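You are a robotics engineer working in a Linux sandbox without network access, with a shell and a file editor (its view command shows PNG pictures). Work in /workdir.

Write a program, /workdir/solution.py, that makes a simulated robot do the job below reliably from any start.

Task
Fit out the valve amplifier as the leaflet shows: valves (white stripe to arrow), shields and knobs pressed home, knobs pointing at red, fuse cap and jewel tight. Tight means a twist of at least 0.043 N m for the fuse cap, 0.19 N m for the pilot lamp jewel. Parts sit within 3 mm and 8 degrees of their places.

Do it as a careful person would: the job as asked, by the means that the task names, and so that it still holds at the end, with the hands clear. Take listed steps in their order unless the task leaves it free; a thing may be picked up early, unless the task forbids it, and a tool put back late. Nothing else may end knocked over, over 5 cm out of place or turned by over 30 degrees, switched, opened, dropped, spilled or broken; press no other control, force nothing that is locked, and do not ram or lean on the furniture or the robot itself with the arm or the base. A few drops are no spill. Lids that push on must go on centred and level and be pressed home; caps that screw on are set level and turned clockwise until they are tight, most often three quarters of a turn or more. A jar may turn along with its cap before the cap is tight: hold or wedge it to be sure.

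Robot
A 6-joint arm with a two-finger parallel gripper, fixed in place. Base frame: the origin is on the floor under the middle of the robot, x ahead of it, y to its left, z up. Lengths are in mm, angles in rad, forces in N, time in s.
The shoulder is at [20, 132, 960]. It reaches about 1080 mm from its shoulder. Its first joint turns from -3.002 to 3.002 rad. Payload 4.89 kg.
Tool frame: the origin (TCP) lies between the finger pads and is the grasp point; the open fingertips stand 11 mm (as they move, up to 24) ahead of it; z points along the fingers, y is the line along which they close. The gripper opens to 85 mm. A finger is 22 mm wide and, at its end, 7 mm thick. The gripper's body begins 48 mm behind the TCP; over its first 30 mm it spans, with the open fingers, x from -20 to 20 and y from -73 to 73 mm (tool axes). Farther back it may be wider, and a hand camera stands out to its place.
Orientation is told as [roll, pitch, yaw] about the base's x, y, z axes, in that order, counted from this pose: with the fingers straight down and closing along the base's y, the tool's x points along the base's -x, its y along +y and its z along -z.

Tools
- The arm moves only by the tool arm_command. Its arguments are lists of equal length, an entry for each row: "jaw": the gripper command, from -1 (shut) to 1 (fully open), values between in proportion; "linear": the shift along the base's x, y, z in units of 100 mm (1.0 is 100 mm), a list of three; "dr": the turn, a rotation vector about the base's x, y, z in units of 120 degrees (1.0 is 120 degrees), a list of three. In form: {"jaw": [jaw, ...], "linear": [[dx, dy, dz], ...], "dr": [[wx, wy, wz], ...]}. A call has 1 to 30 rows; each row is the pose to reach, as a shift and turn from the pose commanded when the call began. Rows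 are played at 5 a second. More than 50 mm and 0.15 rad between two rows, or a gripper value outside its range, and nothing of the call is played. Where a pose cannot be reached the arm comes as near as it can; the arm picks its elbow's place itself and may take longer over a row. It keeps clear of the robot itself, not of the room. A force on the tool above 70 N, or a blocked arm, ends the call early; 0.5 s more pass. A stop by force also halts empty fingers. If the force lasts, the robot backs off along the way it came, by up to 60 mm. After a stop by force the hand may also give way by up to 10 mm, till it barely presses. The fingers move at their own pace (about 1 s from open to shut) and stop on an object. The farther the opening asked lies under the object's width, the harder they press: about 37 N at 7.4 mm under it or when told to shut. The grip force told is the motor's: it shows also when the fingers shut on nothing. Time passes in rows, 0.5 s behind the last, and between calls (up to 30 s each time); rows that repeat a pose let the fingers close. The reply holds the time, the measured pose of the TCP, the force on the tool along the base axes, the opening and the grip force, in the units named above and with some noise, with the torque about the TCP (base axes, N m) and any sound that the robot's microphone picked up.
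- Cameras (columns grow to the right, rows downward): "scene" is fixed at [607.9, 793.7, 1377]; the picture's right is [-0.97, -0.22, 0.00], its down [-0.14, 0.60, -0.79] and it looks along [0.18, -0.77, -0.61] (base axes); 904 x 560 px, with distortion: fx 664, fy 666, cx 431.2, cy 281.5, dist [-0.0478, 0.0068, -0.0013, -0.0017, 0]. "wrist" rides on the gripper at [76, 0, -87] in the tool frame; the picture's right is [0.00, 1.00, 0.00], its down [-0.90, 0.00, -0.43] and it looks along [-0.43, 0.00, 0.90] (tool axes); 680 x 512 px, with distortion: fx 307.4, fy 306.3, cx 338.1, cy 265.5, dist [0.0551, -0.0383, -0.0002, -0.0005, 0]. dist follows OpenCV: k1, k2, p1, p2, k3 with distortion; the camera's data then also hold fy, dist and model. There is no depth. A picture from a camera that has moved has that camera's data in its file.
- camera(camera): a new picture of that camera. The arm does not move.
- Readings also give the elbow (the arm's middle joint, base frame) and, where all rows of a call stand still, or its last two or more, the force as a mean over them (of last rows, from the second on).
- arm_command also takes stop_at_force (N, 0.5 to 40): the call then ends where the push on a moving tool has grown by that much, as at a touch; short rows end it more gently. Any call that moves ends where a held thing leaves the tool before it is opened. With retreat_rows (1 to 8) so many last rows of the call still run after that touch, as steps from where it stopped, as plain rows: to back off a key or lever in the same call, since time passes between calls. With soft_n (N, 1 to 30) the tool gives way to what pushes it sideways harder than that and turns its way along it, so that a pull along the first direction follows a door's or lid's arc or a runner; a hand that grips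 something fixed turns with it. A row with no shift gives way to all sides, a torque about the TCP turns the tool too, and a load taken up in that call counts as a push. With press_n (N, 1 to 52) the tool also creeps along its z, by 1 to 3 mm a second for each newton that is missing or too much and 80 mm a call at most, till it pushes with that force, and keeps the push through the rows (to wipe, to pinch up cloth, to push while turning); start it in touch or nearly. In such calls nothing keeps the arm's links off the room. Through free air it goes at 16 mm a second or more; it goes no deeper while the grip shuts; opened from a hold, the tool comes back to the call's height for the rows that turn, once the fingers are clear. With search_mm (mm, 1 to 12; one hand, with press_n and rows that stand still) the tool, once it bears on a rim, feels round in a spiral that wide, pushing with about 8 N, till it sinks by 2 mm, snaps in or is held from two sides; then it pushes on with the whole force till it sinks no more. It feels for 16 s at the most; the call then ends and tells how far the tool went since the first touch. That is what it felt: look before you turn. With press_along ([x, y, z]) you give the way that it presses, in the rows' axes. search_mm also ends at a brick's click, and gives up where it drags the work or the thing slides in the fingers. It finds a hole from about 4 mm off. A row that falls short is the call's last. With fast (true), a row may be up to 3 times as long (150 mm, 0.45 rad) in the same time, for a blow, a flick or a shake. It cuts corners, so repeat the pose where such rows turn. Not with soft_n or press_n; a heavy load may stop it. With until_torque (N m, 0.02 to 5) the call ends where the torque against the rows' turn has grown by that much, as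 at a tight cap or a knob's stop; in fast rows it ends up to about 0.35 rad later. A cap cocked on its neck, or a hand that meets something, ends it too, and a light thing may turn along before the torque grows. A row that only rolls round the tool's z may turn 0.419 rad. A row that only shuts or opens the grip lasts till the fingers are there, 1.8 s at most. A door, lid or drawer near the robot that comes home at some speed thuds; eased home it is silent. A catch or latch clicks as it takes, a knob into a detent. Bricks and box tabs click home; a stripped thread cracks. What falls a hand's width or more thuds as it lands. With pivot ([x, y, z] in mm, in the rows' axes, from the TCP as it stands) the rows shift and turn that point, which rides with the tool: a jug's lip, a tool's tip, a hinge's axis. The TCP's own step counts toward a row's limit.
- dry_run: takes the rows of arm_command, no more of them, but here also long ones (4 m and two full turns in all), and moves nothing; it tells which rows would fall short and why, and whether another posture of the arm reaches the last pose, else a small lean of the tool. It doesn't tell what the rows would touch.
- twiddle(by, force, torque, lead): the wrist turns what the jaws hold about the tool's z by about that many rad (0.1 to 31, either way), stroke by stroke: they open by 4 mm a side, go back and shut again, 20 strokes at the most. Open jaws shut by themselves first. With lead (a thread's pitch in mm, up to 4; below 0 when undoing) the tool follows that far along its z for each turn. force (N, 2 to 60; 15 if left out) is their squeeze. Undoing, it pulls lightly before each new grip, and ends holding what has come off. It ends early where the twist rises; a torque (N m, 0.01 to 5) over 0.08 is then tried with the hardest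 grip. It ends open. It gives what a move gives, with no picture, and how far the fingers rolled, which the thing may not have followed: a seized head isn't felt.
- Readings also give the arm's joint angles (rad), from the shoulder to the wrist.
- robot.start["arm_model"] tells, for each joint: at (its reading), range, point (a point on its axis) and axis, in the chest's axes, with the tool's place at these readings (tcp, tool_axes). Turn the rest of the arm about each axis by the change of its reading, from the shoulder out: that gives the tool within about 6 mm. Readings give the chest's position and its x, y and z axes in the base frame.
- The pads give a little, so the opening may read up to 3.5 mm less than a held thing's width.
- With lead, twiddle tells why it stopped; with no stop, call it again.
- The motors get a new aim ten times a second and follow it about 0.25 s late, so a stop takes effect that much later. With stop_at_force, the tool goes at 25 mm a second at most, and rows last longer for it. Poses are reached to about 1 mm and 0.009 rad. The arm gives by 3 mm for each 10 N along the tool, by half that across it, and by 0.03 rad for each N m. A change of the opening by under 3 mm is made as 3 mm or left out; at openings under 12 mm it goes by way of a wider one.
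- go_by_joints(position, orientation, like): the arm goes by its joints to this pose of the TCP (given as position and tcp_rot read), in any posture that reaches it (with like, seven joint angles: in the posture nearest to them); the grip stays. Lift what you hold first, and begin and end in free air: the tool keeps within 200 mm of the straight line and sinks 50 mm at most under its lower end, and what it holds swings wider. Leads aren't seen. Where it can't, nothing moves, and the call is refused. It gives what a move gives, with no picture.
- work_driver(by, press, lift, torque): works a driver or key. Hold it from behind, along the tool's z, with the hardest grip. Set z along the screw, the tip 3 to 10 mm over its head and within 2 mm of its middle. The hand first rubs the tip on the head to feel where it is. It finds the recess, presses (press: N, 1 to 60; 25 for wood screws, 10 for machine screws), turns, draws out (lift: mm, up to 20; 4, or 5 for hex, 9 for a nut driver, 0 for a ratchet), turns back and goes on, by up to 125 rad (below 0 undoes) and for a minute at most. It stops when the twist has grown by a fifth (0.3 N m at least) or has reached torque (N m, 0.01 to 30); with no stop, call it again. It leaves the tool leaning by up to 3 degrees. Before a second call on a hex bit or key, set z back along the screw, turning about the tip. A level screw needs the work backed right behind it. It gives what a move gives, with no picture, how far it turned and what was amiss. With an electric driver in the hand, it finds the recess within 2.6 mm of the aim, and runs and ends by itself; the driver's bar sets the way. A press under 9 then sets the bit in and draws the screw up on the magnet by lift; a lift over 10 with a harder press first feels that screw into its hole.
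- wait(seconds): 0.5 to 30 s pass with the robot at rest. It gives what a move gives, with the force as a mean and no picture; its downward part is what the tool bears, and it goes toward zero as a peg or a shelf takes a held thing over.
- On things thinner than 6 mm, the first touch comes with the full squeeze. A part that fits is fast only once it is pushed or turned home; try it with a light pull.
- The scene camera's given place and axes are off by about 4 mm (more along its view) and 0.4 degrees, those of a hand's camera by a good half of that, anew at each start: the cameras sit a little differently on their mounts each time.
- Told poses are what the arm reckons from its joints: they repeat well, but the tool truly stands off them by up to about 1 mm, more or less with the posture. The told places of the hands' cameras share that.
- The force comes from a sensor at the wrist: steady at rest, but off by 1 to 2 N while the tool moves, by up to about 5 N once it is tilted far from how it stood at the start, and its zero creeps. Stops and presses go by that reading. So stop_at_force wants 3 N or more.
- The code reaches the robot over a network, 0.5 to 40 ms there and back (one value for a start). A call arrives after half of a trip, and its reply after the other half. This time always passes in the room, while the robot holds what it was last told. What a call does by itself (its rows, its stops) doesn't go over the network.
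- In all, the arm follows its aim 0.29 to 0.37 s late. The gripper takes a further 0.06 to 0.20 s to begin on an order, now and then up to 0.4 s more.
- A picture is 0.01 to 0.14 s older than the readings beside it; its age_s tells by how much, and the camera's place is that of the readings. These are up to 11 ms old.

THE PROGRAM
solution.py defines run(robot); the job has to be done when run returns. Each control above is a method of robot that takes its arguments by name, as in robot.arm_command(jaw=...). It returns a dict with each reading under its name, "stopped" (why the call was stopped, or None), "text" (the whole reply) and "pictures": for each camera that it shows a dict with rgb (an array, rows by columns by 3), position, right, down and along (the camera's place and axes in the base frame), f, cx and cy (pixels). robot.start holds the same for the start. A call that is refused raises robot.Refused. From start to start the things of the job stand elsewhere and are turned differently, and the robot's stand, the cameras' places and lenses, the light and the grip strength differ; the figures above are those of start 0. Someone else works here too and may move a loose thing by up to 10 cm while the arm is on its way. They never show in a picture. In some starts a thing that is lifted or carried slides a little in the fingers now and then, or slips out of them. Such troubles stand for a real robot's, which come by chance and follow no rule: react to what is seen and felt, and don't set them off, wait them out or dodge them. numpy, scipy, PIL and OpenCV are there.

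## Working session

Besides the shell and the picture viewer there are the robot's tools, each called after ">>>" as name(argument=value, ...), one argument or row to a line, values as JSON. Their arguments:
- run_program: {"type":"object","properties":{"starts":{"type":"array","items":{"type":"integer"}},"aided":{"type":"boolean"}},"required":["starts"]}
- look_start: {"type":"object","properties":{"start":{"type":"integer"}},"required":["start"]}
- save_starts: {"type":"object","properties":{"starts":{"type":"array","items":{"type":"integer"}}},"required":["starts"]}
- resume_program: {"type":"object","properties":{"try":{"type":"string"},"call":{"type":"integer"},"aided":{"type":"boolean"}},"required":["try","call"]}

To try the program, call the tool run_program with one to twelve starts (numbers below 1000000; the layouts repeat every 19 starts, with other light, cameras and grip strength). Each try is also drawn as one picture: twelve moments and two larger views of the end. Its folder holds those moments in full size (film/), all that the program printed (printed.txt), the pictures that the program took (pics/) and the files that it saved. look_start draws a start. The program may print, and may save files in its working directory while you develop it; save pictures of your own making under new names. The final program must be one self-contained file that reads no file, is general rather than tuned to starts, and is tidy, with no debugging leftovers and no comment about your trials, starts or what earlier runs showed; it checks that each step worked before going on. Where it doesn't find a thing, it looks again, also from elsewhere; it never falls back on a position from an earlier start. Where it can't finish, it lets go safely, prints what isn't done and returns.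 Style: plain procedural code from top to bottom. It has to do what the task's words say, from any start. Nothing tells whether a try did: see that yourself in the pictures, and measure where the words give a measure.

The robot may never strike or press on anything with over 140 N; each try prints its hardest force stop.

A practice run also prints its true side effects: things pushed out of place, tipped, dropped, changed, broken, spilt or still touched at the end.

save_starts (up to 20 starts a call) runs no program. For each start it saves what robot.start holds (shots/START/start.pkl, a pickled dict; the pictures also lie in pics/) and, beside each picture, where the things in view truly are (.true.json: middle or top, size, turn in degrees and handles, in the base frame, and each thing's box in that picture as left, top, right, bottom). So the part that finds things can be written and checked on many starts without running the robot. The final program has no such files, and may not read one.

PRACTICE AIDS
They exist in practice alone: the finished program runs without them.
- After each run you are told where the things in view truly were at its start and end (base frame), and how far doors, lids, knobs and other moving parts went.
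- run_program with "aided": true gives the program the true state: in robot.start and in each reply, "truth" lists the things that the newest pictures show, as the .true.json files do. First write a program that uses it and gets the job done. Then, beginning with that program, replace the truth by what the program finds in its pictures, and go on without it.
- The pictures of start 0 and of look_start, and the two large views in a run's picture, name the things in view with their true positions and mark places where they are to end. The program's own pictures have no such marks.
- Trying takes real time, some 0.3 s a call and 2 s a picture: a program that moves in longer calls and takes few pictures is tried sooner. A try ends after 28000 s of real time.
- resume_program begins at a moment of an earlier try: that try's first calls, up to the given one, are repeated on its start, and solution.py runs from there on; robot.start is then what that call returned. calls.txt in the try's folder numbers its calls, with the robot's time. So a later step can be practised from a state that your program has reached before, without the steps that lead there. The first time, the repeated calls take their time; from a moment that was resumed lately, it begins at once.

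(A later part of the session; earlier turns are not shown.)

```bash
cd /workdir && cat src/a_head.py src/b_room.py src/c_motion.py
```

```text
"""Fits out the valve amplifier in the order of its leaflet.

Lengths are in mm, angles in rad, forces in N. Poses are 4 x 4 matrices in the robot's base frame.
A part's own frame stands at its foot with z along its axis; a valve's stripe lies towards -y and a
knob points towards +y. The chassis frame lies in the middle of the deck, with the controls at -y.
"""
from types import SimpleNamespace as Record

import cv2
import numpy as np
from scipy import ndimage
from scipy.optimize import least_squares
from scipy.spatial import cKDTree
from scipy.spatial.transform import Rotation

# ---------------------------------------------------------------- the things of the job

BENCH = 740.0
DECK = BENCH + 55
BLOCK_TOP = BENCH + 20
BLOCK_HOLES = (-120, -60, 0, 60, 120)
PINS = 13.5
VALVES = ("preamp valve", "power valve", "rectifier valve")
KEYED = VALVES + ("knob",)
SMALL = ("fuse", "fuse cap", "jewel", "knob")

# outline: (height, radius) from the foot up.  width: between the pads.  hold: height at which the tool's
# axis crosses the part's.  low: lowest height for the fingertips.  entry: height above home at which the part
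# rests once it has found its hole.  rise: height above home at which it hangs free.  push: force that seats it.
KINDS = {
    "preamp valve": Record(outline=[(0, 15.75), (18, 15.75), (18.1, 14), (46, 14), (52, 10), (54.5, 3)],
                           width=28, hold=35, low=20, entry=10.5, rise=27, push=27),
    "power valve": Record(outline=[(0, 15.75), (18, 15.75), (18.1, 14.75), (64, 14.75), (70, 10), (72.5, 3)],
                          width=29.5, hold=44, low=26, entry=10.5, rise=27, push=27),
    "rectifier valve": Record(outline=[(0, 15.75), (18, 15.75), (18.1, 14.75), (50, 19.5), (70, 14), (80, 13), (88, 4)],
                              width=38, hold=50, low=33, entry=10.5, rise=27, push=27),
    "shield": Record(outline=[(0, 20), (60, 20), (66, 17.5)], width=40, hold=46, low=28, entry=12, rise=64, push=25),
    "fuse": Record(outline=[(0, 3.15), (32, 3.15)], width=6.3, hold=20, low=21, entry=7, rise=25, push=0),
    "jewel": Record(outline=[(0, 9.75), (9, 9.75), (14, 7), (17, 2)], width=19.5, hold=6, low=1.5, entry=4, rise=16, push=0),
    "fuse cap": Record(outline=[(0, 9.5), (16, 9.5)], width=19, hold=10, low=2.5, entry=5, rise=18, push=0),
    "knob": Record(outline=[(0, 13), (16, 13)], width=14.4, hold=11, low=4.5, entry=8, rise=18, push=22),
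}

# The leaflet's steps: what goes in, and where its foot ends in the chassis frame.
STEPS = (
    ("preamp valve", (-145, 0, 4)), ("preamp valve", (-75, 0, 4)),
    ("shield", (-145, 0, 1)), ("shield", (-75, 0, 1)),
    ("power valve", (-5, 0, 4)), ("power valve", (60, 0, 4)),
    ("rectifier valve", (135, 0, 4)),
    ("fuse", (135, -60, -1)), ("fuse cap", (135, -60, 13)), ("jewel", (65, -60, 3)),
    ("knob", (-140, -60, 4)), ("knob", (-75, -60, 4)), ("knob", (-10, -60, 4)),
)
TIGHT = {"fuse cap": 0.043, "jewel": 0.19}

# ---------------------------------------------------------------- geometry

UP = np.array([0.0, 0.0, 1.0])
FINGERS_DOWN = np.diag([-1.0, 1.0, -1.0, 1.0])
FIRST_JOINT = np.array([60.0, 0.0, 960.0])
WRIST_CAMERA = (75.7, 0.0, -87.0)


def shift(x, y, z):
    pose = np.eye(4)
    pose[:3, 3] = x, y, z
    return pose


def turn(x, y, z):
    pose = np.eye(4)
    pose[:3, :3] = cv2.Rodrigues(np.array([x, y, z], float))[0]
    return pose


def raised(pose, by):
    return shift(0, 0, by) @ pose


def inverse(pose):
    return np.linalg.inv(pose)


def placed(pose, points):
    return np.asarray(points, float) @ pose[:3, :3].T + pose[:3, 3]


def nudged(pose, by):
    """The pose shifted by by[:3] and turned about its own origin by by[3:], both in base axes."""
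    result = turn(*by[3:]) @ pose
    result[:3, 3] = pose[:3, 3] + by[:3]
    return result


def difference(start, end):
    """The nudge that takes start to end."""
    return np.r_[end[:3, 3] - start[:3, 3], Rotation.from_matrix(end[:3, :3] @ start[:3, :3].T).as_rotvec()]


def length(vector):
    return np.linalg.norm(vector, axis=-1)


def unit(vector):
    return vector / np.maximum(length(vector), 1e-9)[..., None]


def wrapped(angle):
    return (angle + np.pi) % (2 * np.pi) - np.pi


def heading(vector):
    return np.arctan2(vector[1], vector[0])


def outward(point):
    """The level direction from the robot to a point."""
    return unit((point - FIRST_JOINT) * (1, 1, 0))


def swing(axis):
    """The shortest rotation vector that takes the vertical to this axis."""
    return unit(np.cross(UP, axis)) * np.arccos(np.clip(axis[2], -1, 1))


def tilt_of(pose):
    return np.arccos(np.clip(pose[2, 2], -1, 1))


def stands(pose):
    return pose[2, 2] > 0.999


def ring(radius, height, count):
    angles = np.arange(count) * 2 * np.pi / count
    return np.c_[radius * np.cos(angles), radius * np.sin(angles), np.full(count, float(height))]


def lattice(xs, ys, zs):
    return np.stack(np.meshgrid(xs, ys, zs, indexing="ij"), -1).reshape(-1, 3).astype(float)


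# ---------------------------------------------------------------- reach and clearance

# The wall's frame stands on the bench in the middle of the mat's right-hand end, with y pointing out of the wall.
# Its profile, as x and y, allows for the door frame that stands out of it in front of the bench.
WALL_PROFILE = (-480, -280), (130, 0)
WALL_POINTS = [(x, np.interp(x, *WALL_PROFILE), z) for x in range(-700, 301, 25) for z in range(0, 501, 25)]
# Behind the mat runs a shelf on which the leaflet leans back; its profile is given as x and z.
SHELF_FRONT = 237
SHELF_PROFILE = [(SHELF_FRONT + 0.58 * max(z - 90, 0), z) for z in range(0, 361, 18)]
ROOM_POINTS = np.array(WALL_POINTS + [(x, y, z) for x, z in SHELF_PROFILE for y in range(0, 1301, 15)])
NO_WALL = shift(0, -3000, BENCH)


def arm_posture(tool):
    """Reach to spare, the last joint's angle, and points along the wrist's links."""
    along = tool[:3, 2]
    wrist = tool[:3, 3] - 242 * along
    x, y, _ = wrist - FIRST_JOINT
    first = np.arctan2(y, x) - np.arcsin(min(134 / np.hypot(x, y), 1))
    side = np.array([-np.sin(first), np.cos(first), 0])
    link = unit(np.cross(side, along))
    forearm = wrist + 100 * link - 134 * side
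    stretch = length(forearm - FIRST_JOINT)
    roll = np.arctan2(-link @ tool[:3, 1], link @ tool[:3, 0])
    return Record(spare=min(817 - stretch, stretch - 260), roll=roll,
                  links=np.array([wrist, wrist + 100 * link, forearm + 67 * side, forearm]))


def fingertip(width):
    """How far the fingertips stand ahead of the TCP at this opening."""
    return np.interp(width, (30, 40, 60, 85), (24, 22.3, 18.6, 11))


def hand_boxes(width):
    """The half of the hand at +y as rounded boxes in the tool frame: middles, half sizes and radii."""
    tip, pad = fingertip(width), width / 2
    knuckle = 62 + width / 8
    boxes = np.array([
        (-11, 11, pad, pad + 8, tip - 20, tip, 0),
        (-11, 11, pad, pad + 15, tip - 38, tip - 20, 0),
        (-14, 14, pad, pad + 31, -80, tip - 38, 0),
        (-20, 20, 0, pad + 25, -80, tip - 45, 0),
        (-14, 14, 0, knuckle, -95, tip - 68, 0),
        (-30, 30, 0, 40, -100, -72, 0),
        (0, 0, 0, 0, -240, -105, 41),
        (-55, -38, 0, 20, -122, -84, 0),
        (30, 100, 0, 15, -122, -80, 0)], float)
    return (boxes[:, 1:6:2] + boxes[:, 0:6:2]) / 2, (boxes[:, 1:6:2] - boxes[:, 0:6:2]) / 2, boxes[:, 6]


def clearance(points, tool, width, load=None):
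    """The gap, up to 30 mm, between the points and the hand, its wrist and the part that it carries."""
    middles, halves, radii = hand_boxes(width)
    local = placed(inverse(tool), points)
    local[:, 1] = np.abs(local[:, 1])
    near = local[(np.abs(local[:, 0] - 22) < 108) & (local[:, 1] < 103) & (local[:, 2] < 54)]
    gaps = [30.0, np.min(length(np.maximum(np.abs(near[:, None] - middles) - halves, 0)) - radii, initial=30)]
    slope = tool[2, :3] * (1, 0, 1) - np.abs(tool[2, :3]) * (0, 1, 0)
    above_bench = tool[2, 3] + middles @ slope - halves @ np.abs(slope) - radii - BENCH
    gaps += [above_bench[1:].min(), 12 * above_bench[0]]
    for link in arm_posture(tool).links:
        high = points[points[:, 2] > link[2] - 92]
        gaps += [np.min(length(high - link), initial=92) - 62, link[2] - 62 - BENCH]
    if load is not None:
        outline = np.array(KINDS[load.kind].outline)
        local = placed(load.grasp @ inverse(tool), points)
        below = np.maximum(-PINS * (load.kind in VALVES) - local[:, 2], local[:, 2] - outline[-1, 0])
        beside = length(local[:, :2]) - outline[:, 1].max()
        gaps.append(np.hypot(np.maximum(below, 0), np.maximum(beside, 0)).min())
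    return np.min(gaps)


def box_points(x0, x1, y0, y1, z0, z1):
    """Points on the top and the sides of a box."""
    points = lattice(*(np.linspace(a, b, int((b - a) / 7) + 2) for a, b in ((x0, x1), (y0, y1), (z0, z1))))
    return points[np.isin(points[:, 0], (x0, x1)) | np.isin(points[:, 1], (y0, y1)) | (points[:, 2] == z1)]


def round_points(outline):
    """Points on the top and the side of a turned shape."""
    heights, radii = np.transpose(outline)
    levels = np.linspace(heights[0], heights[-1], int(np.ptp(heights) / 6) + 2)
    return np.vstack([ring(np.interp(z, heights, radii), z, 16) for z in levels] + [ring(radii[-1] / 2, heights[-1], 6)])


def chassis_points():
    """Points on the bare chassis: its case and transformers, all that stands up from the deck, and the deck's edge."""
    posts = [(-110, 68, 16, 50), (-145, 0, 17.5, 9), (-75, 0, 17.5, 9), (135, -60, 5, 9), (65, -60, 3, 9),
             (-140, -60, 1, 12), (-75, -60, 1, 12), (-10, -60, 1, 12)]
    boxes = [(-180, 180, -95, 95, -55, -9), (72, 158, 57, 79, 0, 67), (80, 150, 44, 92, 0, 59),
             (-54, 14, 57, 79, 0, 53), (-47, 7, 44, 92, 0, 47)]
    return np.vstack([box_points(*box) for box in boxes]
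                     + [round_points([(0, radius), (top, radius)]) + (x, y, 0) for x, y, radius, top in posts]
                     + [lattice(np.linspace(-180, 180, 70), (-95, 95), 0), lattice((-180, 180), np.linspace(-95, 95, 38), 0)])


def obstacles(job, but=None):
    """Points on everything that stands on the bench."""
    clouds = [job.clutter, placed(job.chassis, chassis_points()), placed(job.wall, ROOM_POINTS)]
    for block in job.blocks:
        corners = corners_of(block.kind)
        clouds.append(placed(block.pose, box_points(*np.c_[corners.min(0), corners.max(0)].ravel())))
    for part in job.loose:
        if part is not but:
            clouds.append(placed(part.pose, round_points(KINDS[part.kind].outline)))
    for kind, place in job.fitted:
        clouds.append(placed(job.chassis, round_points(KINDS[kind].outline) + place))
    return np.vstack(clouds)


# ---------------------------------------------------------------- choosing a grasp

GRASP_TURNS = np.radians(np.arange(0, 360, 10))
UPRIGHT_TILTS = np.radians([0, 5, -5, 10, -10, 14, -14, 18, -18, 21, -21, 24, -24, 27, -27, 30, -30])
SIDE_TILTS = np.radians(np.arange(-150, 151, 7.5))
OPEN_BY = 14
# A valve's glass has sixteen faces, and it readily rolls in the fingers unless the pads lie on two of them.
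FACET = np.pi / 8


def grasp_pose(kind, about, tilt):
    """The tool's pose in a standing part's frame: turned about the part's axis, then tilted about the closing line."""
    shape = KINDS[kind]
    if kind in VALVES:
        about = (np.floor(about / FACET) + 0.5) * FACET
    depth = (shape.hold - shape.low - 11 * abs(np.sin(tilt))) / np.cos(tilt)
    return (shift(0, 0, shape.hold) @ turn(0, 0, about) @ turn(0, tilt, 0) @ FINGERS_DOWN
            @ shift(0, 0, depth - fingertip(shape.width)))


def side_grasp_pose(part, about, tilt, slide):
    """The same for a fallen part, slid along its axis and raised till the fingertips are off the floor."""
    hold, depth = KINDS[part.kind].hold + slide, 2 if part.kind in SMALL else 6
    lean = np.copysign(tilt_of(part.pose), tilt)
    sag = depth * np.cos(tilt - lean) + 11 * abs(np.sin(tilt - lean))
    lift = max(part.floor + 1.2 + sag - placed(part.pose, (0, 0, hold))[2], 0)
    return (shift(0, 0, hold) @ turn(0, 0, about) @ turn(0, lean, 0) @ shift(0, 0, lift) @ turn(0, tilt - lean, 0)
            @ FINGERS_DOWN @ shift(0, 0, depth - fingertip(span(part))))


def span(part):
    """How wide the part is between the pads."""
    return 28 if part.kind == "knob" and not stands(part.pose) else KINDS[part.kind].width


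def backed_off(tool, by):
    """The tool drawn back as nearly upward as the plane of its pads allows."""
    return shift(*(by * unit(UP - tool[2, 1] * tool[:3, 1]))) @ tool


def pose_cost(points, tool, width, rise):
    """How awkward it is to work at this pose and up to rise above it; infinite where it can't be done."""
    low, high = arm_posture(tool), arm_posture(raised(tool, rise))
    spare = min(low.spare, high.spare)
    if spare < 4 or abs(low.roll) > 2.97 or tool[2, 2] > -0.3:
        return np.inf
    gap = clearance(points, tool, width)
    if gap < 3:
        return np.inf
    return ((max(0, 1 - spare / 25) * 2) ** 2 + (max(0, 1 - gap / 14) * 3) ** 2 + 8 * abs(tool[2, 1])
            + max(0, abs(low.roll) - 2.7) * 2 + abs(low.roll) / 20)


def arrival_costs(points, kind, goal, grasps):
    """How awkward it is to bring a part to the goal by each of a round of grasps, with room to turn one that screws on."""
    costs = [pose_cost(points, goal @ grasp, KINDS[kind].width + 9, KINDS[kind].rise) for grasp in grasps]
    return np.mean([np.roll(costs, k) for k in ((-2, -1, 0, 1, 2) if kind in TIGHT else (0,))], axis=0)


def plan_grasp(job, part, goals, keyed, slide=0):
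    """The best way to take a part to one of the goals, or None. Unless it is keyed, it may arrive turned about its axis."""
    points, best = obstacles(job, part), None
    upright, handiest = stands(part.pose), np.mean([tilt_of(pose) for pose in [part.pose] + goals[:1]])
    for tilt in UPRIGHT_TILTS if upright else sorted(SIDE_TILTS, key=lambda tilt: abs(abs(tilt) - handiest)):
        start = np.full(len(GRASP_TURNS), 4 * abs(abs(tilt) - handiest) + abs(slide) / 30)
        if best is not None and start[0] >= best.cost:
            break
        if part.kind == "knob" and upright:
            askew = np.abs(np.cos(GRASP_TURNS))
            start += np.where(askew > (0.01 if keyed else 0.7), np.inf, 15 * askew)
        if part.kind in VALVES and keyed:
            start += np.maximum(np.abs(wrapped(GRASP_TURNS - np.pi / 2)) - 0.15, 0) ** 2 * 5
        grasps = [grasp_pose(part.kind, about, tilt) if upright else side_grasp_pose(part, about, tilt, slide)
                  for about in GRASP_TURNS]
        for i in np.flatnonzero(np.isfinite(start)):
            start[i] += pose_cost(points, part.pose @ grasps[i], span(part) + OPEN_BY, 25)
        for goal in goals if np.isfinite(start).any() else ():
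            end = arrival_costs(points, part.kind, goal, grasps)
            i, j = [np.argmin(start + end)] * 2 if keyed else (np.argmin(start), np.argmin(end))
            if start[i] + end[j] < (np.inf if best is None else best.cost):
                best = Record(cost=start[i] + end[j], grasp=grasps[i], goal=goal @ grasps[j] @ inverse(grasps[i]))
    return best


# ---------------------------------------------------------------- moving the arm

def measured(job):
    pose = shift(*job.reply["position"])
    pose[:3, :3] = Rotation.from_euler("xyz", job.reply["tcp_rot"]).as_matrix()
    return pose @ FINGERS_DOWN


def felt(job):
    """The force and the torque on the tool, counted from the last reading in free air."""
    return np.r_[job.reply["force"], job.reply["torque"]] - job.tare


def play(job, poses, widths=None, **options):
    """Plays the poses as rows. Tells whether all of them were played."""
    widths = [job.width] * len(poses) if widths is None else widths
    for first in range(0, len(poses), 21):
        rows = np.array([difference(job.aim, pose) for pose in poses[first:first + 21]])
        last = first + len(rows) - 1
        job.reply = job.robot.arm_command(
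            jaw=[float(width) / 42.5 - 1 for width in widths[first:last + 1]], linear=(rows[:, :3] / 100).tolist(),
            dr=(rows[:, 3:] / np.radians(120)).tolist(), **options)
        job.heard += job.reply["text"]
        job.aim, job.width = poses[last], widths[last]
        error = difference(job.aim, measured(job))
        cut_short = job.reply["stopped"] or "out of reach" in job.reply["text"]
        drifted = length(felt(job)[:3]) < 3 and (length(error[:3]) > 1 or length(error[3:]) > 0.01)
        if cut_short or drifted or "press_n" in options:
            job.aim = measured(job)
        if cut_short:
            return False
    return True


def line(start, end, step=40.0):
    """Evenly spaced poses from start (left out) to end."""
    whole = difference(start, end)
    count = int(max(length(whole[:3]) / step, length(whole[3:]) / 0.13)) + 1
    return [nudged(start, whole * k / count) for k in range(1, count + 1)]


def move(job, pose, step=40.0, **options):
    return play(job, line(job.aim, pose, step) + [pose], **options)


def set_fingers(job, width):
    play(job, [job.aim], [width])


def within_reach(tool):
    """The pose, leant outward and drawn in by as little as lets the arm reach it."""
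    out = outward(tool[:3, 3])
    for _ in range(100):
        if arm_posture(tool).spare >= 3:
            break
        tool = nudged(tool, np.r_[-0.5 * out, 0.005 * np.cross(out, UP)])
    return tool


def off_wall(job, tool):
    """The pose, shifted by as much as keeps the wrist clear of the wall."""
    x, y, _ = placed(inverse(job.wall), arm_posture(tool).links).T
    gap = np.min(y - np.interp(x, *WALL_PROFILE)) - 85
    return shift(*job.wall[:3, 1] * max(-1.2 * gap, 0)) @ tool


def crossing(start, end):
    """Poses from start to end that turn the way round which the last joint allows."""
    tilts = [swing(-pose[:3, 2]) for pose in (start, end)]
    first, last = (heading((turn(*-tilt) @ pose @ FINGERS_DOWN)[:, 0]) for tilt, pose in zip(tilts, (start, end)))
    step, lean, short = end[:3, 3] - start[:3, 3], tilts[1] - tilts[0], wrapped(last - first)
    ways = []
    for roll in (short, short - np.copysign(2 * np.pi, short)):
        count = int(max(length(step) / 40, (length(lean) + abs(roll)) / 0.125)) + 1
        ways.append([within_reach(shift(*(start[:3, 3] + s * step)) @ turn(*(tilts[0] + s * lean))
                                  @ turn(0, 0, first + s * roll) @ FINGERS_DOWN) for s in np.linspace(0, 1, count + 1)])
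    return min(ways, key=lambda way: np.abs(np.diff([arm_posture(pose).roll for pose in way])).sum())


def travel(job, goal, width=None):
    """Goes up, across and down to a pose, no higher than it takes to keep well clear of everything."""
    points = obstacles(job, job.held)
    width = job.width if width is None else width
    widest = span(job.held) if job.held else max(width, job.width)
    lowest = max(job.aim[2, 3], goal[2, 3])
    for height in np.arange(lowest, max(lowest, 1010) + 1, 15):
        way = crossing(raised(job.aim, height - job.aim[2, 3]), raised(goal, height - goal[2, 3]))
        if all(clearance(points, pose, widest, job.held) > 18 for a, b in zip(way, way[1:]) for pose in [a] + line(a, b, 22)):
            break
    lift = line(job.aim, way[0], 25)
    poses = lift + [pose for a, b in zip([way[0]] + way, way + [way[-1]]) for pose in line(a, b, 48)]
    poses = [within_reach(pose) for pose in poses + line(way[-1], goal, 25) + [goal]]
    arrived = play(job, poses, [job.width] * len(lift) + [width] * (len(poses) - len(lift)))
    if arrived and length(job.reply["force"]) < 9:
        job.tare = job.tare + felt(job)
    return arrived
```

```bash
cd /workdir && cat src/d_pictures.py src/t_chassis.py src/u_run.py; cat dev/t76.py
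```

```text
# ---------------------------------------------------------------- pictures

def view_of(job, shot, camera):
    """A picture without its distortion, with the hand and the blank border marked as hidden.

    The wrist camera is placed by the hand's own reading, so that what it sees agrees with where the hand goes.
    """
    lens = np.array([[shot["f"], 0, shot["cx"]], [0, shot.get("fy", shot["f"]), shot["cy"]], [0, 0, 1]])
    distortion = np.array(shot.get("dist", np.zeros(5)), float)
    rgb = np.ascontiguousarray(shot["rgb"], np.uint8)
    view = Record(rgb=cv2.undistort(rgb, lens, distortion).astype(np.float32), lens=lens, told=np.eye(4), tints=None, change=None)
    position = placed(measured(job), WRIST_CAMERA) if camera == "wrist" else shot["position"]
    view.told[:3] = np.transpose([shot["right"], shot["down"], shot["along"], position])
    set_mount(view, job.mount if camera == "wrist" else np.zeros(6))
    hidden = np.uint8(cv2.undistort(np.full(rgb.shape[:2], 255, np.uint8), lens, distortion) < 250)
    if camera == "wrist":
        middles, halves, _ = hand_boxes(job.reply["opening"])
        for middle, half in zip(middles[:6], halves):
            for side in (1, -1):
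                corners = (middle + half * lattice((-1, 1), (-1, 1), (-1, 1))) * (1, side, 1)
                paint(hidden, pixels(view, placed(measured(job), corners)), 1)
    view.hidden = cv2.dilate(hidden, np.ones((5, 5), np.uint8)) > 0
    return view


def take_picture(job, camera="wrist"):
    return view_of(job, job.robot.camera(camera=camera)["pictures"][camera], camera)


def set_mount(view, mount):
    """Places the camera: mount is how far it sits from its told pose, in its own axes."""
    view.pose = view.told @ shift(*mount[:3]) @ turn(*mount[3:])
    view.matrix = view.lens @ inverse(view.pose)[:3]


def pixels(view, points):
    seen = points @ view.matrix[:, :3].T + view.matrix[:, 3]
    return seen[..., :2] / np.maximum(seen[..., 2:], 10)


def paint(image, corners, value):
    cv2.fillConvexPoly(image, cv2.convexHull(np.int32(np.clip(corners, -8000, 8000) * 16)), value, shift=4)


def sampled(view, image, points):
    """The image's values at a grid of points in the room, and whether each is in sight."""
    spots = np.float32(np.clip(pixels(view, points), -9, 9999))
    ahead = (points - view.pose[:3, 3]) @ view.pose[:3, 2] > 10
    in_sight = cv2.remap(np.uint8(~view.hidden), spots, None, cv2.INTER_NEAREST) > 0
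    return cv2.remap(image, spots, None, cv2.INTER_LINEAR), in_sight & ahead


def sheet(half_x, half_y, step):
    """A level grid of points round the origin, x along its rows."""
    xs, ys = np.meshgrid(np.arange(-half_x, half_x + step / 2, step), np.arange(-half_y, half_y + step / 2, step))
    return np.dstack([xs, ys, np.zeros_like(xs)])


# ---------------------------------------------------------------- finding the chassis

SOCKETS = [place[0] for kind, place in STEPS if kind in VALVES]
SHAFTS = [place[0] for kind, place in STEPS if kind == "knob"]
TRANSFORMERS = (np.vstack([lattice((72, 158), (57, 79), (0, 67)), lattice((82, 148), (44, 92), (8, 57))]),
                np.vstack([lattice((-54, 14), (57, 79), (0, 53)), lattice((-45, 5), (44, 92), (7, 45))]))
# Patches of the deck that are easy to match: middle and half size.
LANDMARKS = ([((x, 0, 4), (10.5, 10.5)) for x in SOCKETS] + [((x, -29, 0), (10, 10)) for x in SOCKETS]
             + [((x + side, -58, 0), (7, 16)) for x in SHAFTS for side in (-19, 19)])


def deck_shade(points):
    """How bright the deck is in red light at these points of the chassis frame."""
    x, y = points[..., 0], points[..., 1]
    shade = np.where((np.abs(x) < 180) & (np.abs(y) < 95), 0.6, 0.25)
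    shade[(np.abs(x) < 176) & (np.abs(y + 63.5) < 27.5)] = 0.15
    shade[((np.abs(x - 115) < 43) | (np.abs(x + 20) < 34)) & (np.abs(y - 68) < 22)] = 0.15
    for socket in SOCKETS:
        spot = x - socket + 1j * y
        pin = 8.75 * np.exp(1j * (np.floor(np.angle(spot) * 4 / np.pi) + 0.5) * np.pi / 4)
        shade[np.abs(spot) < 14.3] = 0.85
        shade[(np.abs(spot) < 4) | (np.abs(spot - pin) < 1.4) | (np.abs(spot + 4.3j) < 1.3)] = 0.15
        shade[(y > -33.4) & (y < -21.4 - 2 * np.abs(x - socket))] = 0.15
    for shaft in SHAFTS:
        spot = y + 60 + 1j * (x - shaft)
        tick = spot * np.exp(-1j * np.clip(np.round(np.angle(spot) * 6 / np.pi), -4, 4) * np.pi / 6)
        shade[(np.abs(tick.real - 18.75) < 2.25) & (np.abs(tick.imag) < 0.6)] = 0.85
    return np.float32(shade)


def deck_pattern(yaw, sight, step):
    """Where the deck lies in a plan and how it looks there, turned by the yaw and seen from that way past its transformers."""
    local = placed(turn(0, 0, -yaw), sheet(210, 210, step))
    deck, shade = (np.abs(local[..., :2]) < (180, 95)).all(-1), deck_shade(local)
    for corners in TRANSFORMERS:
        corners = placed(turn(0, 0, yaw), corners)
        paint(shade, (corners - corners[:, 2:] * sight / sight[2] + 210)[:, :2] / step, 0.15)
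    shade = cv2.GaussianBlur(shade, (0, 0), 0.7)
    return deck, deck * (shade - shade[deck].mean()) / shade[deck].std()


def spot_chassis(views):
    """The pose on the mat at which the chassis best matches the pictures, laid over each other as a plan, or None."""
    step = 5.0
    grid, plan = sheet(700, 1000, step) + (600, 0, DECK), 0
    for view in views:
        layers = cv2.GaussianBlur(view.rgb[..., 0], (0, 0), 1), likeness(tints(view), MAT), ~view.hidden
        values, in_sight = sampled(view, np.dstack(layers), grid)
        plan = plan + values * in_sight[..., None]
    red, mat, in_sight = np.moveaxis(plan / np.maximum(plan[..., 2:], 1), -1, 0)
    bare, bench = np.argwhere(cv2.blur(mat, (5, 5)) > 0.8), np.zeros(mat.shape, np.uint8)
    if not len(bare):
        return None
    paint(bench, bare[:, ::-1], 1)
    sight = UP
    for _ in range(2):
        matches = []
        for yaw in np.radians(np.arange(0, 360, 3)):
            deck, pattern = deck_pattern(yaw, sight, step)
            alike, level, power, covered = (
                cv2.filter2D(np.float32(image), -1, np.float32(weights / deck.sum()))
                for image, weights in ((red, pattern), (red, deck), (red ** 2, deck), (bench * (in_sight - mat), deck)))
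            _, score, _, (column, row) = cv2.minMaxLoc(alike / np.sqrt(np.abs(power - level ** 2) + 50) * covered ** 2)
            matches.append(Record(score=score, pose=shift(*grid[row, column]) @ turn(0, 0, yaw)))
        best = max(matches, key=lambda option: option.score)
        sight = np.mean([view.pose - best.pose for view in views], axis=0)[:3, 3]
    return best.pose if best.score > 0.2 else None


def sight_landmarks(view, chassis, reach):
    """The landmarks found within reach mm of where they should be, each as its chassis point and its pixel."""
    found, step = [], 0.5
    for middle, (half_x, half_y) in LANDMARKS:
        patch, in_sight = sampled(view, view.rgb, placed(chassis, sheet(half_x + reach, half_y + reach, step) + middle))
        if in_sight.mean() < 0.5:
            continue
        blur = length(placed(chassis, middle) - view.pose[:3, 3]) / view.lens[0, 0] * 0.7
        fine = cv2.GaussianBlur(deck_shade(sheet(half_x, half_y, step / 3) + middle), (0, 0), 3 * blur / step)
        scores = cv2.matchTemplate(patch[..., 0].copy(), fine[::3, ::3].copy(), cv2.TM_CCOEFF_NORMED)
        _, score, _, peak = cv2.minMaxLoc(cv2.resize(scores, None, fx=5, fy=5, interpolation=cv2.INTER_LANCZOS4))
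        offset = (np.array(peak) - 2) / 5 * step - reach
        if score > (0.93 if middle[1] == -29 else 0.75) and np.abs(offset).max() < reach - step:
            found.append((middle, pixels(view, placed(chassis, np.r_[offset, 0] + middle))))
    return found


def locate_chassis(job, views, reaches, calibrate=False):
    """Refines the chassis pose, and if asked the wrist camera's mount, from the landmarks. Tells how many agree."""
    agreeing = 0
    for reach in reaches:
        sightings = [(view, sight_landmarks(view, job.chassis, reach)) for view in views]
        sightings = [(view, *map(np.array, zip(*found))) for view, found in sightings if found]
        if not sightings:
            return 0
        leeway = np.r_[reach / 3, reach / 3, reach / 1000, np.repeat((2.5, 0.005), 3) * calibrate]

        def errors(guess):
            change = guess * leeway
            chassis = job.chassis @ shift(*change[:2], 0) @ turn(0, 0, change[2])
            for view in views:
                set_mount(view, job.mount + change[3:])
            misses = [pixels(view, placed(chassis, points)) - spots for view, points, spots in sightings]
            return np.r_[np.vstack(misses).ravel(), guess]

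        best = least_squares(errors, np.zeros(9), loss="soft_l1" if reach > 6 else "cauchy").x
        agreeing = int((length(errors(best)[:-9].reshape(-1, 2)) < 2.5).sum())
        change = best * leeway
        job.chassis, job.mount = job.chassis @ shift(*change[:2], 0) @ turn(0, 0, change[2]), job.mount + change[3:]
    return agreeing


# ---------------------------------------------------------------- bringing the chassis within reach

def all_in_reach(chassis, most):
    """Whether, with the chassis at this pose, the hand can get at every place in its turn at no more than this cost."""
    for number, (kind, place) in enumerate(STEPS):
        stage = Record(chassis=chassis, blocks=[], loose=[], fitted=STEPS[:number], clutter=np.zeros((0, 3)), wall=NO_WALL)
        points = obstacles(stage)
        rounds = ([grasp_pose(kind, about, tilt) for about in GRASP_TURNS] for tilt in UPRIGHT_TILTS)
        if not any(arrival_costs(points, kind, chassis @ shift(*place), grasps[9::18] if kind == "knob" else grasps).min() < most
                   for grasps in rounds):
            return False
    return True


def pull_needed(job):
    """How far the chassis has to come, transformers first, for the arm to reach all its places."""
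    if job.chassis[:3, 1] @ outward(job.chassis[:3, 3]) > 0 or all_in_reach(job.chassis, 3.5):
        return 0
    return next((distance for distance in range(5, 140, 5) if all_in_reach(job.chassis @ shift(0, distance, 0), 2.5)), 140) + 2


def in_the_way(job, points, margin):
    """Which points lie within the margin of where the chassis, or a block that it shoves along, has yet to go."""
    lanes = [(-180, 180, 0, 95 + job.pull)]
    for block in job.blocks:
        x, y, _ = placed(inverse(job.chassis) @ block.pose, corners_of(block.kind)).T
        shove = max((front - y.min() for left, right, back, front in lanes
                     if x.max() > left - 10 and x.min() < right + 10 and y.max() > back), default=0)
        if shove > 0:
            lanes.append((x.min(), x.max(), y.mean(), y.max() + shove))
    x, y, _ = placed(inverse(job.chassis), points).T
    return np.any([(x > left - margin) & (x < right + margin) & (y > back) & (y < front + margin)
                   for left, right, back, front in lanes], axis=0)


def must_go_first(job, part):
    """Whether the pull would run into a part on the mat, or leave no room to take it."""
    corners, after = placed(part.pose, corners_of(part.kind)), Record(**vars(job))
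    after.chassis = job.chassis @ shift(0, job.pull + 8, 0)
    if part.floor != BENCH or not in_the_way(job, corners, 60).any():
        return False
    places = resting_places(job, part, not stands(part.pose))
    return in_the_way(job, corners, 15).any() or not plan_grasp(after, part, places, False)


def pull_chassis(job):
    """Takes the chassis by its small transformer and slides it towards the robot."""
    tool = min((job.chassis @ shift(-10, 68, 29) @ turn(0, 0, yaw) @ FINGERS_DOWN for yaw in (0, np.pi)),
               key=lambda pose: abs(arm_posture(pose).roll))
    if travel(job, within_reach(raised(tool, 60)), 70) and move(job, tool, step=10, stop_at_force=8):
        set_fingers(job, 0)
        if abs(job.reply["opening"] - 48) < 6:
            move(job, shift(*job.chassis[:3, 1] * (job.pull + 9)) @ tool, step=3)
            move(job, shift(*difference(job.aim, measured(job))[:3]) @ job.aim, step=3)
            job.chassis = shift(*difference(tool, measured(job))[:2], 0) @ job.chassis
        set_fingers(job, 70)
    move(job, within_reach(raised(job.aim, 60)), step=20)
    job.in_doubt = True


def bring_within_reach(job):
    """Draws the chassis nearer if the arm can't reach all its places, first clearing its way."""
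    job.pull = pull_needed(job)
    job.clear_deck = job.pull and watch_deck(job)
    for _ in range(12):
        if not job.pull:
            break
        blocking = [part for part in job.loose if must_go_first(job, part)]
        tallest = max(blocking, key=lambda part: placed(part.pose, corners_of(part.kind))[:, 2].max(), default=None)
        if tallest is None:
            pull_chassis(job)
        elif look_closely(job, tallest):
            set_aside(job, tallest)
        if job.in_doubt:
            job.pull = pull_needed(job) if take_stock(job) else 0
    job.pull = 0


def push_chassis_back(job, home):
    """Slides the chassis back with both fingertips on its rear wall, if it stands far from where it was."""
    for _ in range(5):
        away = placed(inverse(job.chassis), home[:3, 3])
        if length(away) < 42 or away[1] > -20:
            break
        wall = job.chassis @ shift(-10, 95, -14) @ turn(0, 0, -np.pi / 2)
        before, touching, after = (wall @ shift(x - 14, 0, 0) @ turn(0, -0.35, 0) @ FINGERS_DOWN for x in (-10, 0, -away[1] - 5))
        if travel(job, raised(before, 40), 85) and move(job, before, step=10, stop_at_force=8):
            move(job, after, step=1)
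            job.chassis = job.chassis @ shift(0, difference(touching, measured(job))[:3] @ job.chassis[:3, 1], 0)
            move(job, shift(*job.chassis[:3, 1] * 30) @ job.aim, step=6)
    return length(job.chassis[:3, 3] - home[:3, 3]) < 50


# ---------------------------------------------------------------- the job

def run(robot):
    """Finds everything, fits the parts one by one, and ends with the hand clear. All that is known is kept in job."""
    job = Record(robot=robot, reply=robot.start, width=85, held=None, heard="", tare=np.zeros(6), mount=np.zeros(6),
                 chassis=shift(2000, 0, DECK), bench=None, blocks=[], loose=[], fitted=[], clutter=np.zeros((0, 3)),
                 wall=NO_WALL, clear_deck=None, dropped=None, upset=set(VALVES), surveys=0, sweeps=0, misses=[],
                 in_doubt=True, pull=0)
    job.aim = measured(job)
    try:
        if survey(job):
            home = job.chassis
            bring_within_reach(job)
            for kind, place in STEPS:
                if not carry_out(job, kind, place):
                    break
            if not push_chassis_back(job, home):
                print("Not done: the chassis isn't back in its place.")
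            travel(job, within_reach(job.bench @ shift(-260, 0, 260) @ FINGERS_DOWN), 85)
        else:
            print("The chassis can't be found.")
    except robot.Refused as refusal:
        print("The robot refused a move:", refusal)
        if job.held:
            put_down(job, [])
    for number, (kind, _) in enumerate(STEPS, 1):
        if number > len(job.fitted):
            print(f"Not done: part {number} of {len(STEPS)}, a {kind}.")
from lib import *
import lib
from t75 import scenes
src=open('/workdir/src/d_pictures.py').read().replace('    return best.pose if best.score','    DBG[:]=[best,matches]\n    return best.pose if best.score')
exec(src,vars(lib))
def rate(views,s):
    t=time.process_time(); lib.spot_chassis(views); b,M=lib.DBG; e=cerr(b.pose,s)
    ok=[abs(cerr(m.pose,s)[2])<17 and length(cerr(m.pose,s)[:2])<50 for m in M]
    g=max([0]+[m.score for m,o in zip(M,ok) if o])
    return g,g/max(m.score for m,o in zip(M,ok) if not o),length(e[:2]),abs(e[2])
F=scenes(); job=Record(mount=np.zeros(6))
for lay in map(int,sys.argv[1:]):
    R=[];W=[];N=[]
    for s in [s for s in sorted(F) if s%19==lay]:
        job.mount=np.zeros(6)
        R.append(rate([PV(job,F[s])],s)); job.chassis=lib.DBG[0].pose
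        fs=sorted(glob.glob(os.path.dirname(F[s])+'/*.png'))[3:9]
        if len(fs)==6 and all('wrist' in f for f in fs) and F[s]>'/workdir/runs/012':
            V=[PV(job,f) for f in fs]; W.append(rate(V,s)); N.append(locate_chassis(job,V,(28,8)))
    print(lay,*['| n%d %.2f ratio %.2f err %.0f %.0f'%(len(X),*np.min(X,0)[:2],*np.max(X,0)[2:]) for X in (R,W) if X],N,flush=True)
```

```bash
cd /workdir && cat src/s_skills.py
```

```text
# ---------------------------------------------------------------- taking and letting go

def holds(job, part):
    """Whether the fingers have stopped at the part's width."""
    leeway = 4.5 if stands(part.pose) and part.floor < DECK else 17
    return job.reply["opening"] > 1.8 and abs(job.reply["opening"] - span(part)) < leeway


def take(job, part, grasp):
    """Looks at the part once more from just above, and picks it up."""
    shape = KINDS[part.kind]
    above = max(shape.outline[-1][0] - shape.low + 10, 45)
    if travel(job, backed_off(part.pose @ grasp, above), span(part) + OPEN_BY) and still_there(job, part):
        tool = part.pose @ grasp
        move(job, within_reach(backed_off(tool, above - 5)))
        play(job, [within_reach(pose) for pose in line(job.aim, tool, 10)] + [tool], stop_at_force=8)
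        if length(difference(job.aim, tool)[:3]) < 3:
            set_fingers(job, 0)
            if holds(job, part):
                part.grasp, job.held, job.dropped = grasp, part, None
                job.loose = [other for other in job.loose if other is not part]
                move(job, raised(job.aim, 22), step=8)
                return holds(job, part)
            set_fingers(job, span(part) + OPEN_BY)
        move(job, within_reach(backed_off(job.aim, above)))
        job.upset.add(part.kind)
    job.misses.append(middle_of(part))
    job.in_doubt = True
    return False


def let_go(job):
    """Opens the fingers a little and draws them up off the part."""
    part, job.held = job.held, None
    shape = KINDS[part.kind]
    set_fingers(job, max(shape.width, job.reply["opening"]) + 9)
    clear = backed_off(job.aim, shape.outline[-1][0] - shape.low + 8)
    play(job, [within_reach(pose) for pose in line(job.aim, clear, 15)])


def height_over(job, goal):
    """How far the foot of the part in the hand is above its goal."""
    return (measured(job) @ inverse(job.held.grasp))[2, 3] - goal[2, 3]


def press(job, force, rows, **options):
    """Bears down with that force. Unless it searches, the hand also gives way to what pushes it sideways."""
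    eased = job.aim if options else shift(*0.18 * felt(job)[:2], 0) @ job.aim
    play(job, [eased] * rows, press_n=force, press_along=[0, 0, -1], **options)


def feel_into(job, goal, entry, search=4):
    """Lowers the part in the hand onto its goal till it bears, and feels for the hole if it stands too high."""
    tool = goal @ job.held.grasp
    above = raised(tool, job.aim[2, 3] - tool[2, 3] - 2)
    move(job, within_reach(above))
    play(job, [within_reach(pose) for pose in line(above, tool, 4)] + [raised(tool, -1)] * 2, stop_at_force=5)
    if height_over(job, goal) > entry:
        for rows, options in ((8, {}), (5, {}), (6, {"search_mm": search}), (5, {})):
            if height_over(job, goal) > entry and holds(job, job.held):
                press(job, 10 if options else 7, rows, **options)
        press(job, 1, 4)
    return height_over(job, goal) <= entry and holds(job, job.held)


def carry(job, goal):
    """Brings the part in the hand over its goal. Tells whether it arrives there."""
    part = job.held
    return travel(job, raised(goal @ part.grasp, KINDS[part.kind].rise + 12)) and holds(job, part)


def resting_places(job, part, lying=False):
    """Where a part can be put: standing valves and the fuse in a free hole of their block, all else on free mat."""
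    if part.kind == "fuse" and not lying:
        spots = [block.pose[:3, 3] for block in job.blocks if block.kind == "fuse block"]
    elif part.kind in VALVES and not lying:
        spots = [hole for hole in block_holes(job)
                 if all(other is part or length(other.pose[:3, 3] - hole) > 20 for other in job.loose)]
    else:
        grid = placed(job.bench, BENCH_SHEET[::8, ::8]).reshape(-1, 3)
        room = cKDTree(obstacles(job, part)[:, :2]).query(grid[:, :2])[0] - 30 * lying
        x, y, _ = np.abs(placed(inverse(job.chassis), grid)).T - 30 * lying
        free = (mat_margin(job, grid) > 35 + 30 * lying) & (room > 30) & ((x > 230) | (y > 145))
        free &= ~in_the_way(job, grid, 50 + 30 * lying)
        stretch = np.abs(length((grid - FIRST_JOINT)[:, :2]) - 650)
        awkward = stretch + length(grid - job.chassis[:3, 3]) / 2 - 4 * np.minimum(room, 80)
        spots = grid[free][np.argsort(awkward[free])[:12:4]]
    if lying:
        middle = corners_of(part.kind).mean(0)
        stance = turn(0, 0, heading(job.bench[:, 0])) @ turn(0, -LYING_TILT[part.kind], 0) @ shift(*-middle)
    else:
        stance = turn(0, 0, heading(-job.bench[:, 1] if part.kind in VALVES else job.chassis[:, 0]))
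    return [resting(part.kind, shift(*spot) @ stance, spot[2]) for spot in spots]


def put_down(job, places):
    """Stands the part in the hand on the handiest of these places, its stripe or pointer the handy way, and lets go of it."""
    part, points = job.held, obstacles(job)
    shape, keyed = KINDS[part.kind], part.kind == "knob" or part.kind in VALVES and stands(part.pose)
    options = [min(((pose_cost(points, place @ turn(0, 0, spin) @ part.grasp, shape.width + 9, shape.rise)
                     + wrapped(spin) ** 2 * keyed, place @ turn(0, 0, spin)) for spin in GRASP_TURNS),
                   key=lambda option: option[0]) for place in places]
    for cost, goal in sorted(options, key=lambda option: option[0])[:2]:
        if holds(job, part) and cost < np.inf and carry(job, goal):
            if feel_into(job, goal, 7 if part.kind in VALVES else 4.5 if part.kind == "fuse" else 30, 6):
                let_go(job)
                floor = floor_under(job, goal[:3, 3])
                pose = resting(part.kind, goal, floor)
                job.loose.append(Record(kind=part.kind, pose=pose, floor=floor, views=[], handled=True))
                return
    if holds(job, part):
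        move(job, raised(job.aim, BENCH - job.aim[2, 3]), step=5, stop_at_force=4)
    let_go(job)
    job.in_doubt, job.dropped = True, part.kind
    job.upset.add(part.kind)


def relocate(job, part, places):
    """Takes a part to one of the places. Tells whether there is a way to try it."""
    if part.kind in SMALL and stands(places[0]) and 1.7 < tilt_of(part.pose) < 2.3:
        hold, beyond = shift(0, 0, KINDS[part.kind].hold), tilt_of(part.pose) - 1.7
        part.pose = nudged(part.pose @ hold, np.r_[0, 0, 0, -beyond * unit(swing(part.pose[:3, 2]))]) @ inverse(hold)
    if part.kind in SMALL and tilt_of(part.pose) - tilt_of(places[0]) > 1:
        places = [raised(place, 4) for place in places]
    anywhere = not stands(places[0]) and part.kind not in SMALL
    plans = [plan_grasp(job, part, places, False, slide) for slide in ((0, -12, 12, -24, -32) if anywhere else (0,))]
    if any(plans):
        facing = part.kind in VALVES and stands(part.pose) and plan_grasp(job, part, places, True)
        take(job, part, (facing or min(filter(None, plans), key=lambda plan: plan.cost)).grasp)
        if job.held:
            put_down(job, places)
    return any(plans)


def sweeps_for(job, part):
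    """Ways to sweep a fallen part with the shut fingers to where it can be gripped, the best first."""
    points, (top, radius) = obstacles(job, part), np.max(KINDS[part.kind].outline, axis=0)
    axis = placed(part.pose, lattice(0, 0, np.linspace(-PINS * (part.kind in VALVES), top, 9)))
    along = turn(0, 0, heading(job.chassis[:, 0] if stands(part.pose) else part.pose[:, 2]))
    grips = [shift(*point) @ along @ turn(0, nod, 0) @ turn(0, 0, roll) @ FINGERS_DOWN @ shift(0, 0, -20)
             for point in axis[2:7] for nod in (0, -0.4, 0.4) for roll in (0, np.pi)]
    walls, options = cKDTree(points[points[:, 2] > part.floor + 14][:, :2]), []
    for quarter, on_top in ((0, False), (2, False), (1, False), (3, False), (1, True), (3, True)):
        frame = shift(*axis[4]) @ along @ turn(0, 0, quarter * np.pi / 2)
        back = -2 if on_top else -radius - 12 if quarter % 2 else placed(inverse(frame), axis)[:, 0].min() - 12
        tip = frame @ shift(back, 0, radius - 4 if on_top else part.floor + radius - 2 - axis[4, 2])
        tools = [tip @ shift(-3 * abs(np.cos(roll)), -18 * lean, 0) @ turn(lean, nod, 0) @ turn(0, 0, roll)
                 @ FINGERS_DOWN @ shift(0, 0, -fingertip(0))
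                 for lean in (0, -0.15, 0.15, -0.35, 0.35) for nod in (0, -0.3, 0.3, -0.6, 0.6) for roll in GRASP_TURNS[::9]]
        costs = np.array([pose_cost(points, tool, 0, 40) for tool in tools])
        for distance in (26,) if on_top else range(15, 181, 15):
            sweep = shift(*frame[:3, 0] * distance)
            moved = axis + sweep[:3, 3] / (2 if on_top else 1)
            room = np.minimum(walls.query(moved[1:-1, :2])[0] - radius, 30)
            off_mat = part.floor == BENCH and mat_margin(job, moved).min() < 10
            if room.min() < -12 or off_mat or (floor_under(job, moved[2:7]) != part.floor).any():
                break
            costs = np.maximum(costs, [cost < np.inf and pose_cost(points, sweep @ tool, 0, 40)
                                       for cost, tool in zip(costs, tools)])
            grip = min([12] + [pose_cost(points, sweep @ grip, span(part) + OPEN_BY, 25) for grip in grips])
            options.append(Record(cost=costs.min() / 3 + grip - room.mean() / 5 + distance / 25, frees=grip < 12,
                                  tool=tools[np.argmin(costs)], by=sweep))
    return sorted((option for option in options if option.cost < np.inf), key=lambda option: option.cost)


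def coax(job, sweeps):
    """Pushes or rolls a fallen part out of a tight spot, mostly by the best of these sweeps."""
    job.sweeps += 1
    sweep = sweeps[0 if job.sweeps % 3 else job.sweeps % len(sweeps)]
    if travel(job, within_reach(raised(sweep.tool, 40)), 0):
        if not move(job, sweep.tool, step=5, stop_at_force=4):
            move(job, raised(job.aim, -2.5))
        move(job, sweep.by @ job.aim, step=4, stop_at_force=10)
        move(job, within_reach(shift(*-3 * unit(sweep.by[:3, 3])) @ raised(job.aim, 40)), step=10)


def move_away(job, part, spot=None):
    """Takes a part to a resting place, farther from the spot if one is given, and standing if that can be done."""
    for lying in (False,) if stands(part.pose) else (True,) if part.floor == DECK else (False, True):
        places = [place for place in resting_places(job, part, lying)
                  if spot is None or length(place[:3, 3] - spot) > length(part.pose[:3, 3] - spot) + 20]
        if places and relocate(job, part, places):
            return True
    return False


def set_aside(job, part):
    """Puts a part where it is easy to take. Failing that, sweeps it into the open or moves a neighbour out of the way."""
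    spot = middle_of(part)
    if missed_at(job, spot) < 3 and move_away(job, part):
        return
    sweeps = [] if stands(part.pose) and part.kind not in SMALL else sweeps_for(job, part)
    if not any(sweep.frees for sweep in sweeps):
        for other in sorted(job.loose, key=lambda other: length(middle_of(other) - spot)):
            beside = other is not part and length(middle_of(other) - spot) < 130
            if beside and (not look_closely(job, other) or move_away(job, other, spot)):
                return
    if sweeps:
        coax(job, sweeps)
    job.in_doubt, job.misses = True, []


def take_stock(job):
    """Looks over everything again. A dropped part is first sought on the deck, the less strictly the longer it stays lost."""
    strictness = 1
    for _ in range(12):
        part = job.dropped and fallen_on_deck(job, watch_deck(job), job.dropped, strictness)
        if part:
            set_aside(job, part)
        elif not survey(job):
            break
        elif job.dropped and missing(job, job.dropped) and strictness > 0.5:
            strictness *= 0.6
        else:
            return True
    return False


# ---------------------------------------------------------------- fitting

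def stand_upright(job, goal):
    """Draws a valve that leans in its socket back over it, and presses it down once more."""
    upright, start = goal @ job.held.grasp, job.aim
    for _ in range(4):
        lean = difference(upright, measured(job))[:2]
        if length(lean) > 1.2 and length(felt(job)[:2]) < 9:
            move(job, shift(*-lean, 0) @ job.aim, step=1)
    if job.aim is not start:
        press(job, KINDS[job.held.kind].push, 14)
        press(job, 1, 6)


def press_home(job, goal):
    """Presses the part in the hand down till it snaps in, or at least resists a light pull."""
    shape = KINDS[job.held.kind]
    for extra in (0, 8):
        if "snap" not in job.heard and (not extra or height_over(job, goal) <= shape.entry):
            press(job, shape.push + extra, 14)
            press(job, 1, 6)
            if job.held.kind in VALVES and height_over(job, goal) <= shape.entry:
                stand_upright(job, goal)
    if "snap" in job.heard or height_over(job, goal) > 4:
        return "snap" in job.heard
    move(job, raised(job.aim, 1.5))
    fast = felt(job)[2] < -2.5
    press(job, shape.push, 14)
    press(job, 1, 6)
    return fast


def stroke_range(job, axis):
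    """How far the hand may turn back and forth about an upright axis from where it is."""
    points, width, ends = obstacles(job, job.held), KINDS[job.held.kind].width + 9, []
    limit = max(pose_cost(points, job.aim, width, 0) + 1.5, 3)
    for sense in (1, -1):
        angle = 0.0
        while abs(angle) < 1.0:
            cost = pose_cost(points, axis @ turn(0, 0, angle + 0.1 * sense) @ inverse(axis) @ job.aim, width, 0)
            if cost == np.inf or cost > limit and abs(angle) > 0.25:
                break
            angle += 0.1 * sense
        ends.append(angle)
    return ends


def screw_tight(job):
    """Seats the part in the hand on its thread and turns it clockwise, stroke by stroke, till it is tight.

    A part that binds within the first turn is cocked, and is turned back to start anew.
    """
    press(job, 4, 6)
    press(job, 2, 4)
    kind, start = job.held.kind, job.aim
    axis, wide = shift(*(start @ inverse(job.held.grasp))[:3, 3]), KINDS[kind].width + 9
    back, forth = stroke_range(job, axis)
    arc = [axis @ turn(0, 0, angle) @ inverse(axis) @ start for angle in np.arange(back, forth - 0.01, -0.1)]
    at, wound, ease, margin = int(round(back / 0.1)), 0.0, np.zeros(2), 0.1
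    for _ in range(60):
        moved = shift(*ease, -np.clip(wound / (2 * np.pi), 0, 2))
        stroke = [moved @ pose for pose in arc]
        ease, binds = ease + 0.05 * felt(job)[:2], False
        if not play(job, stroke[at:], until_torque=TIGHT[kind] / 2 + 0.17) or twist(job, axis) > 0.07:
            binds = bears_twist(job, moved @ axis, max(TIGHT[kind] + margin, 0.14))
            margin = max(margin - 0.025 * (twist(job, axis) > 0.1), 0.02)
        wound, at, ease = wound - difference(stroke[at], job.aim)[5], 0, ease + 0.05 * felt(job)[:2]
        if binds and wound > 2 * np.pi:
            return True
        way = stroke[int(np.argmin([length(difference(pose, job.aim)[3:]) for pose in stroke]))::-1]
        wound = max(wound - binds * difference(job.aim, way[-1])[5], 0)
        play(job, [job.aim] + way + way[-1:] * 2, [0 if binds else wide] * (len(way) + 1) + [wide, 0])
        if wound > 28 or not holds(job, job.held):
            break
    return False


def twist(job, axis):
    """The torque with which the part in the hand resists being turned clockwise about an upright axis."""
    return felt(job)[5] - np.cross((axis - job.aim)[:3, 3] / 1000, felt(job)[:3])[2]


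def bears_twist(job, axis, enough):
    """Leans on the part in the hand a little further. Tells whether it resists with enough twist, and goes on resisting."""
    for _ in range(3):
        if twist(job, axis) < enough:
            move(job, axis @ turn(0, 0, -0.02 - TIGHT[job.held.kind] / 6) @ inverse(axis) @ job.aim)
    return twist(job, axis) >= enough and move(job, job.aim) and twist(job, axis) > 0.7 * enough


def check_aim(job):
    """Looks where the chassis is now, and whether a valve has rolled in the fingers. Seen so steeply, a roll counts for half."""
    part, view = job.held, take_picture(job)
    locate_chassis(job, [view], (4,))
    if part.kind in VALVES:
        roll = stripe_angle(job, part, measured(job) @ inverse(part.grasp), [view], 13) or 0
        part.grasp = turn(0, 0, -roll / 2) @ part.grasp


def fit(job, part, plan):
    """One attempt to fetch a part and fit it. A part that doesn't go in is put down again."""
    shape, seat = KINDS[part.kind], inverse(job.chassis) @ plan.goal
    done = take(job, part, plan.grasp) and carry(job, plan.goal)
    if done:
        check_aim(job)
        goal, job.heard = job.chassis @ seat, ""
        done = feel_into(job, goal, shape.entry)
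        if shape.push:
            done = holds(job, part) and height_over(job, goal) < shape.entry + 26 and press_home(job, goal)
        elif done and part.kind in TIGHT:
            done = screw_tight(job)
    if done:
        let_go(job)
    elif job.held:
        put_down(job, resting_places(job, part))
    return done


def plan_fit(job, part, place):
    if not stands(part.pose):
        return None
    return plan_grasp(job, part, [job.chassis @ shift(*place)], part.kind in KEYED)


def carry_out(job, kind, place):
    """Fits a part of this kind at its place, looking round and trying again where that is needed."""
    job.clear_deck = watch_deck(job)
    for attempt in range(20):
        if (job.in_doubt or all(part.kind != kind for part in job.loose)) and not take_stock(job):
            break
        plans = [(plan_fit(job, part, place), part) for part in job.loose if part.kind == kind]
        if not plans:
            job.misses = []
            continue
        _, part = sorted(plans, key=lambda pair: pair[0].cost if pair[0] else np.inf)[attempt // 3 % len(plans)]
        ready = look_closely(job, part) and (kind not in VALVES or stands(part.pose) and find_stripe(job, part))
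        if job.in_doubt:
            continue
        plan = plan_fit(job, part, place) if ready else None
        if plan is None:
            set_aside(job, part)
        elif fit(job, part, plan):
            job.fitted.append((kind, place))
            return True
    return False
```

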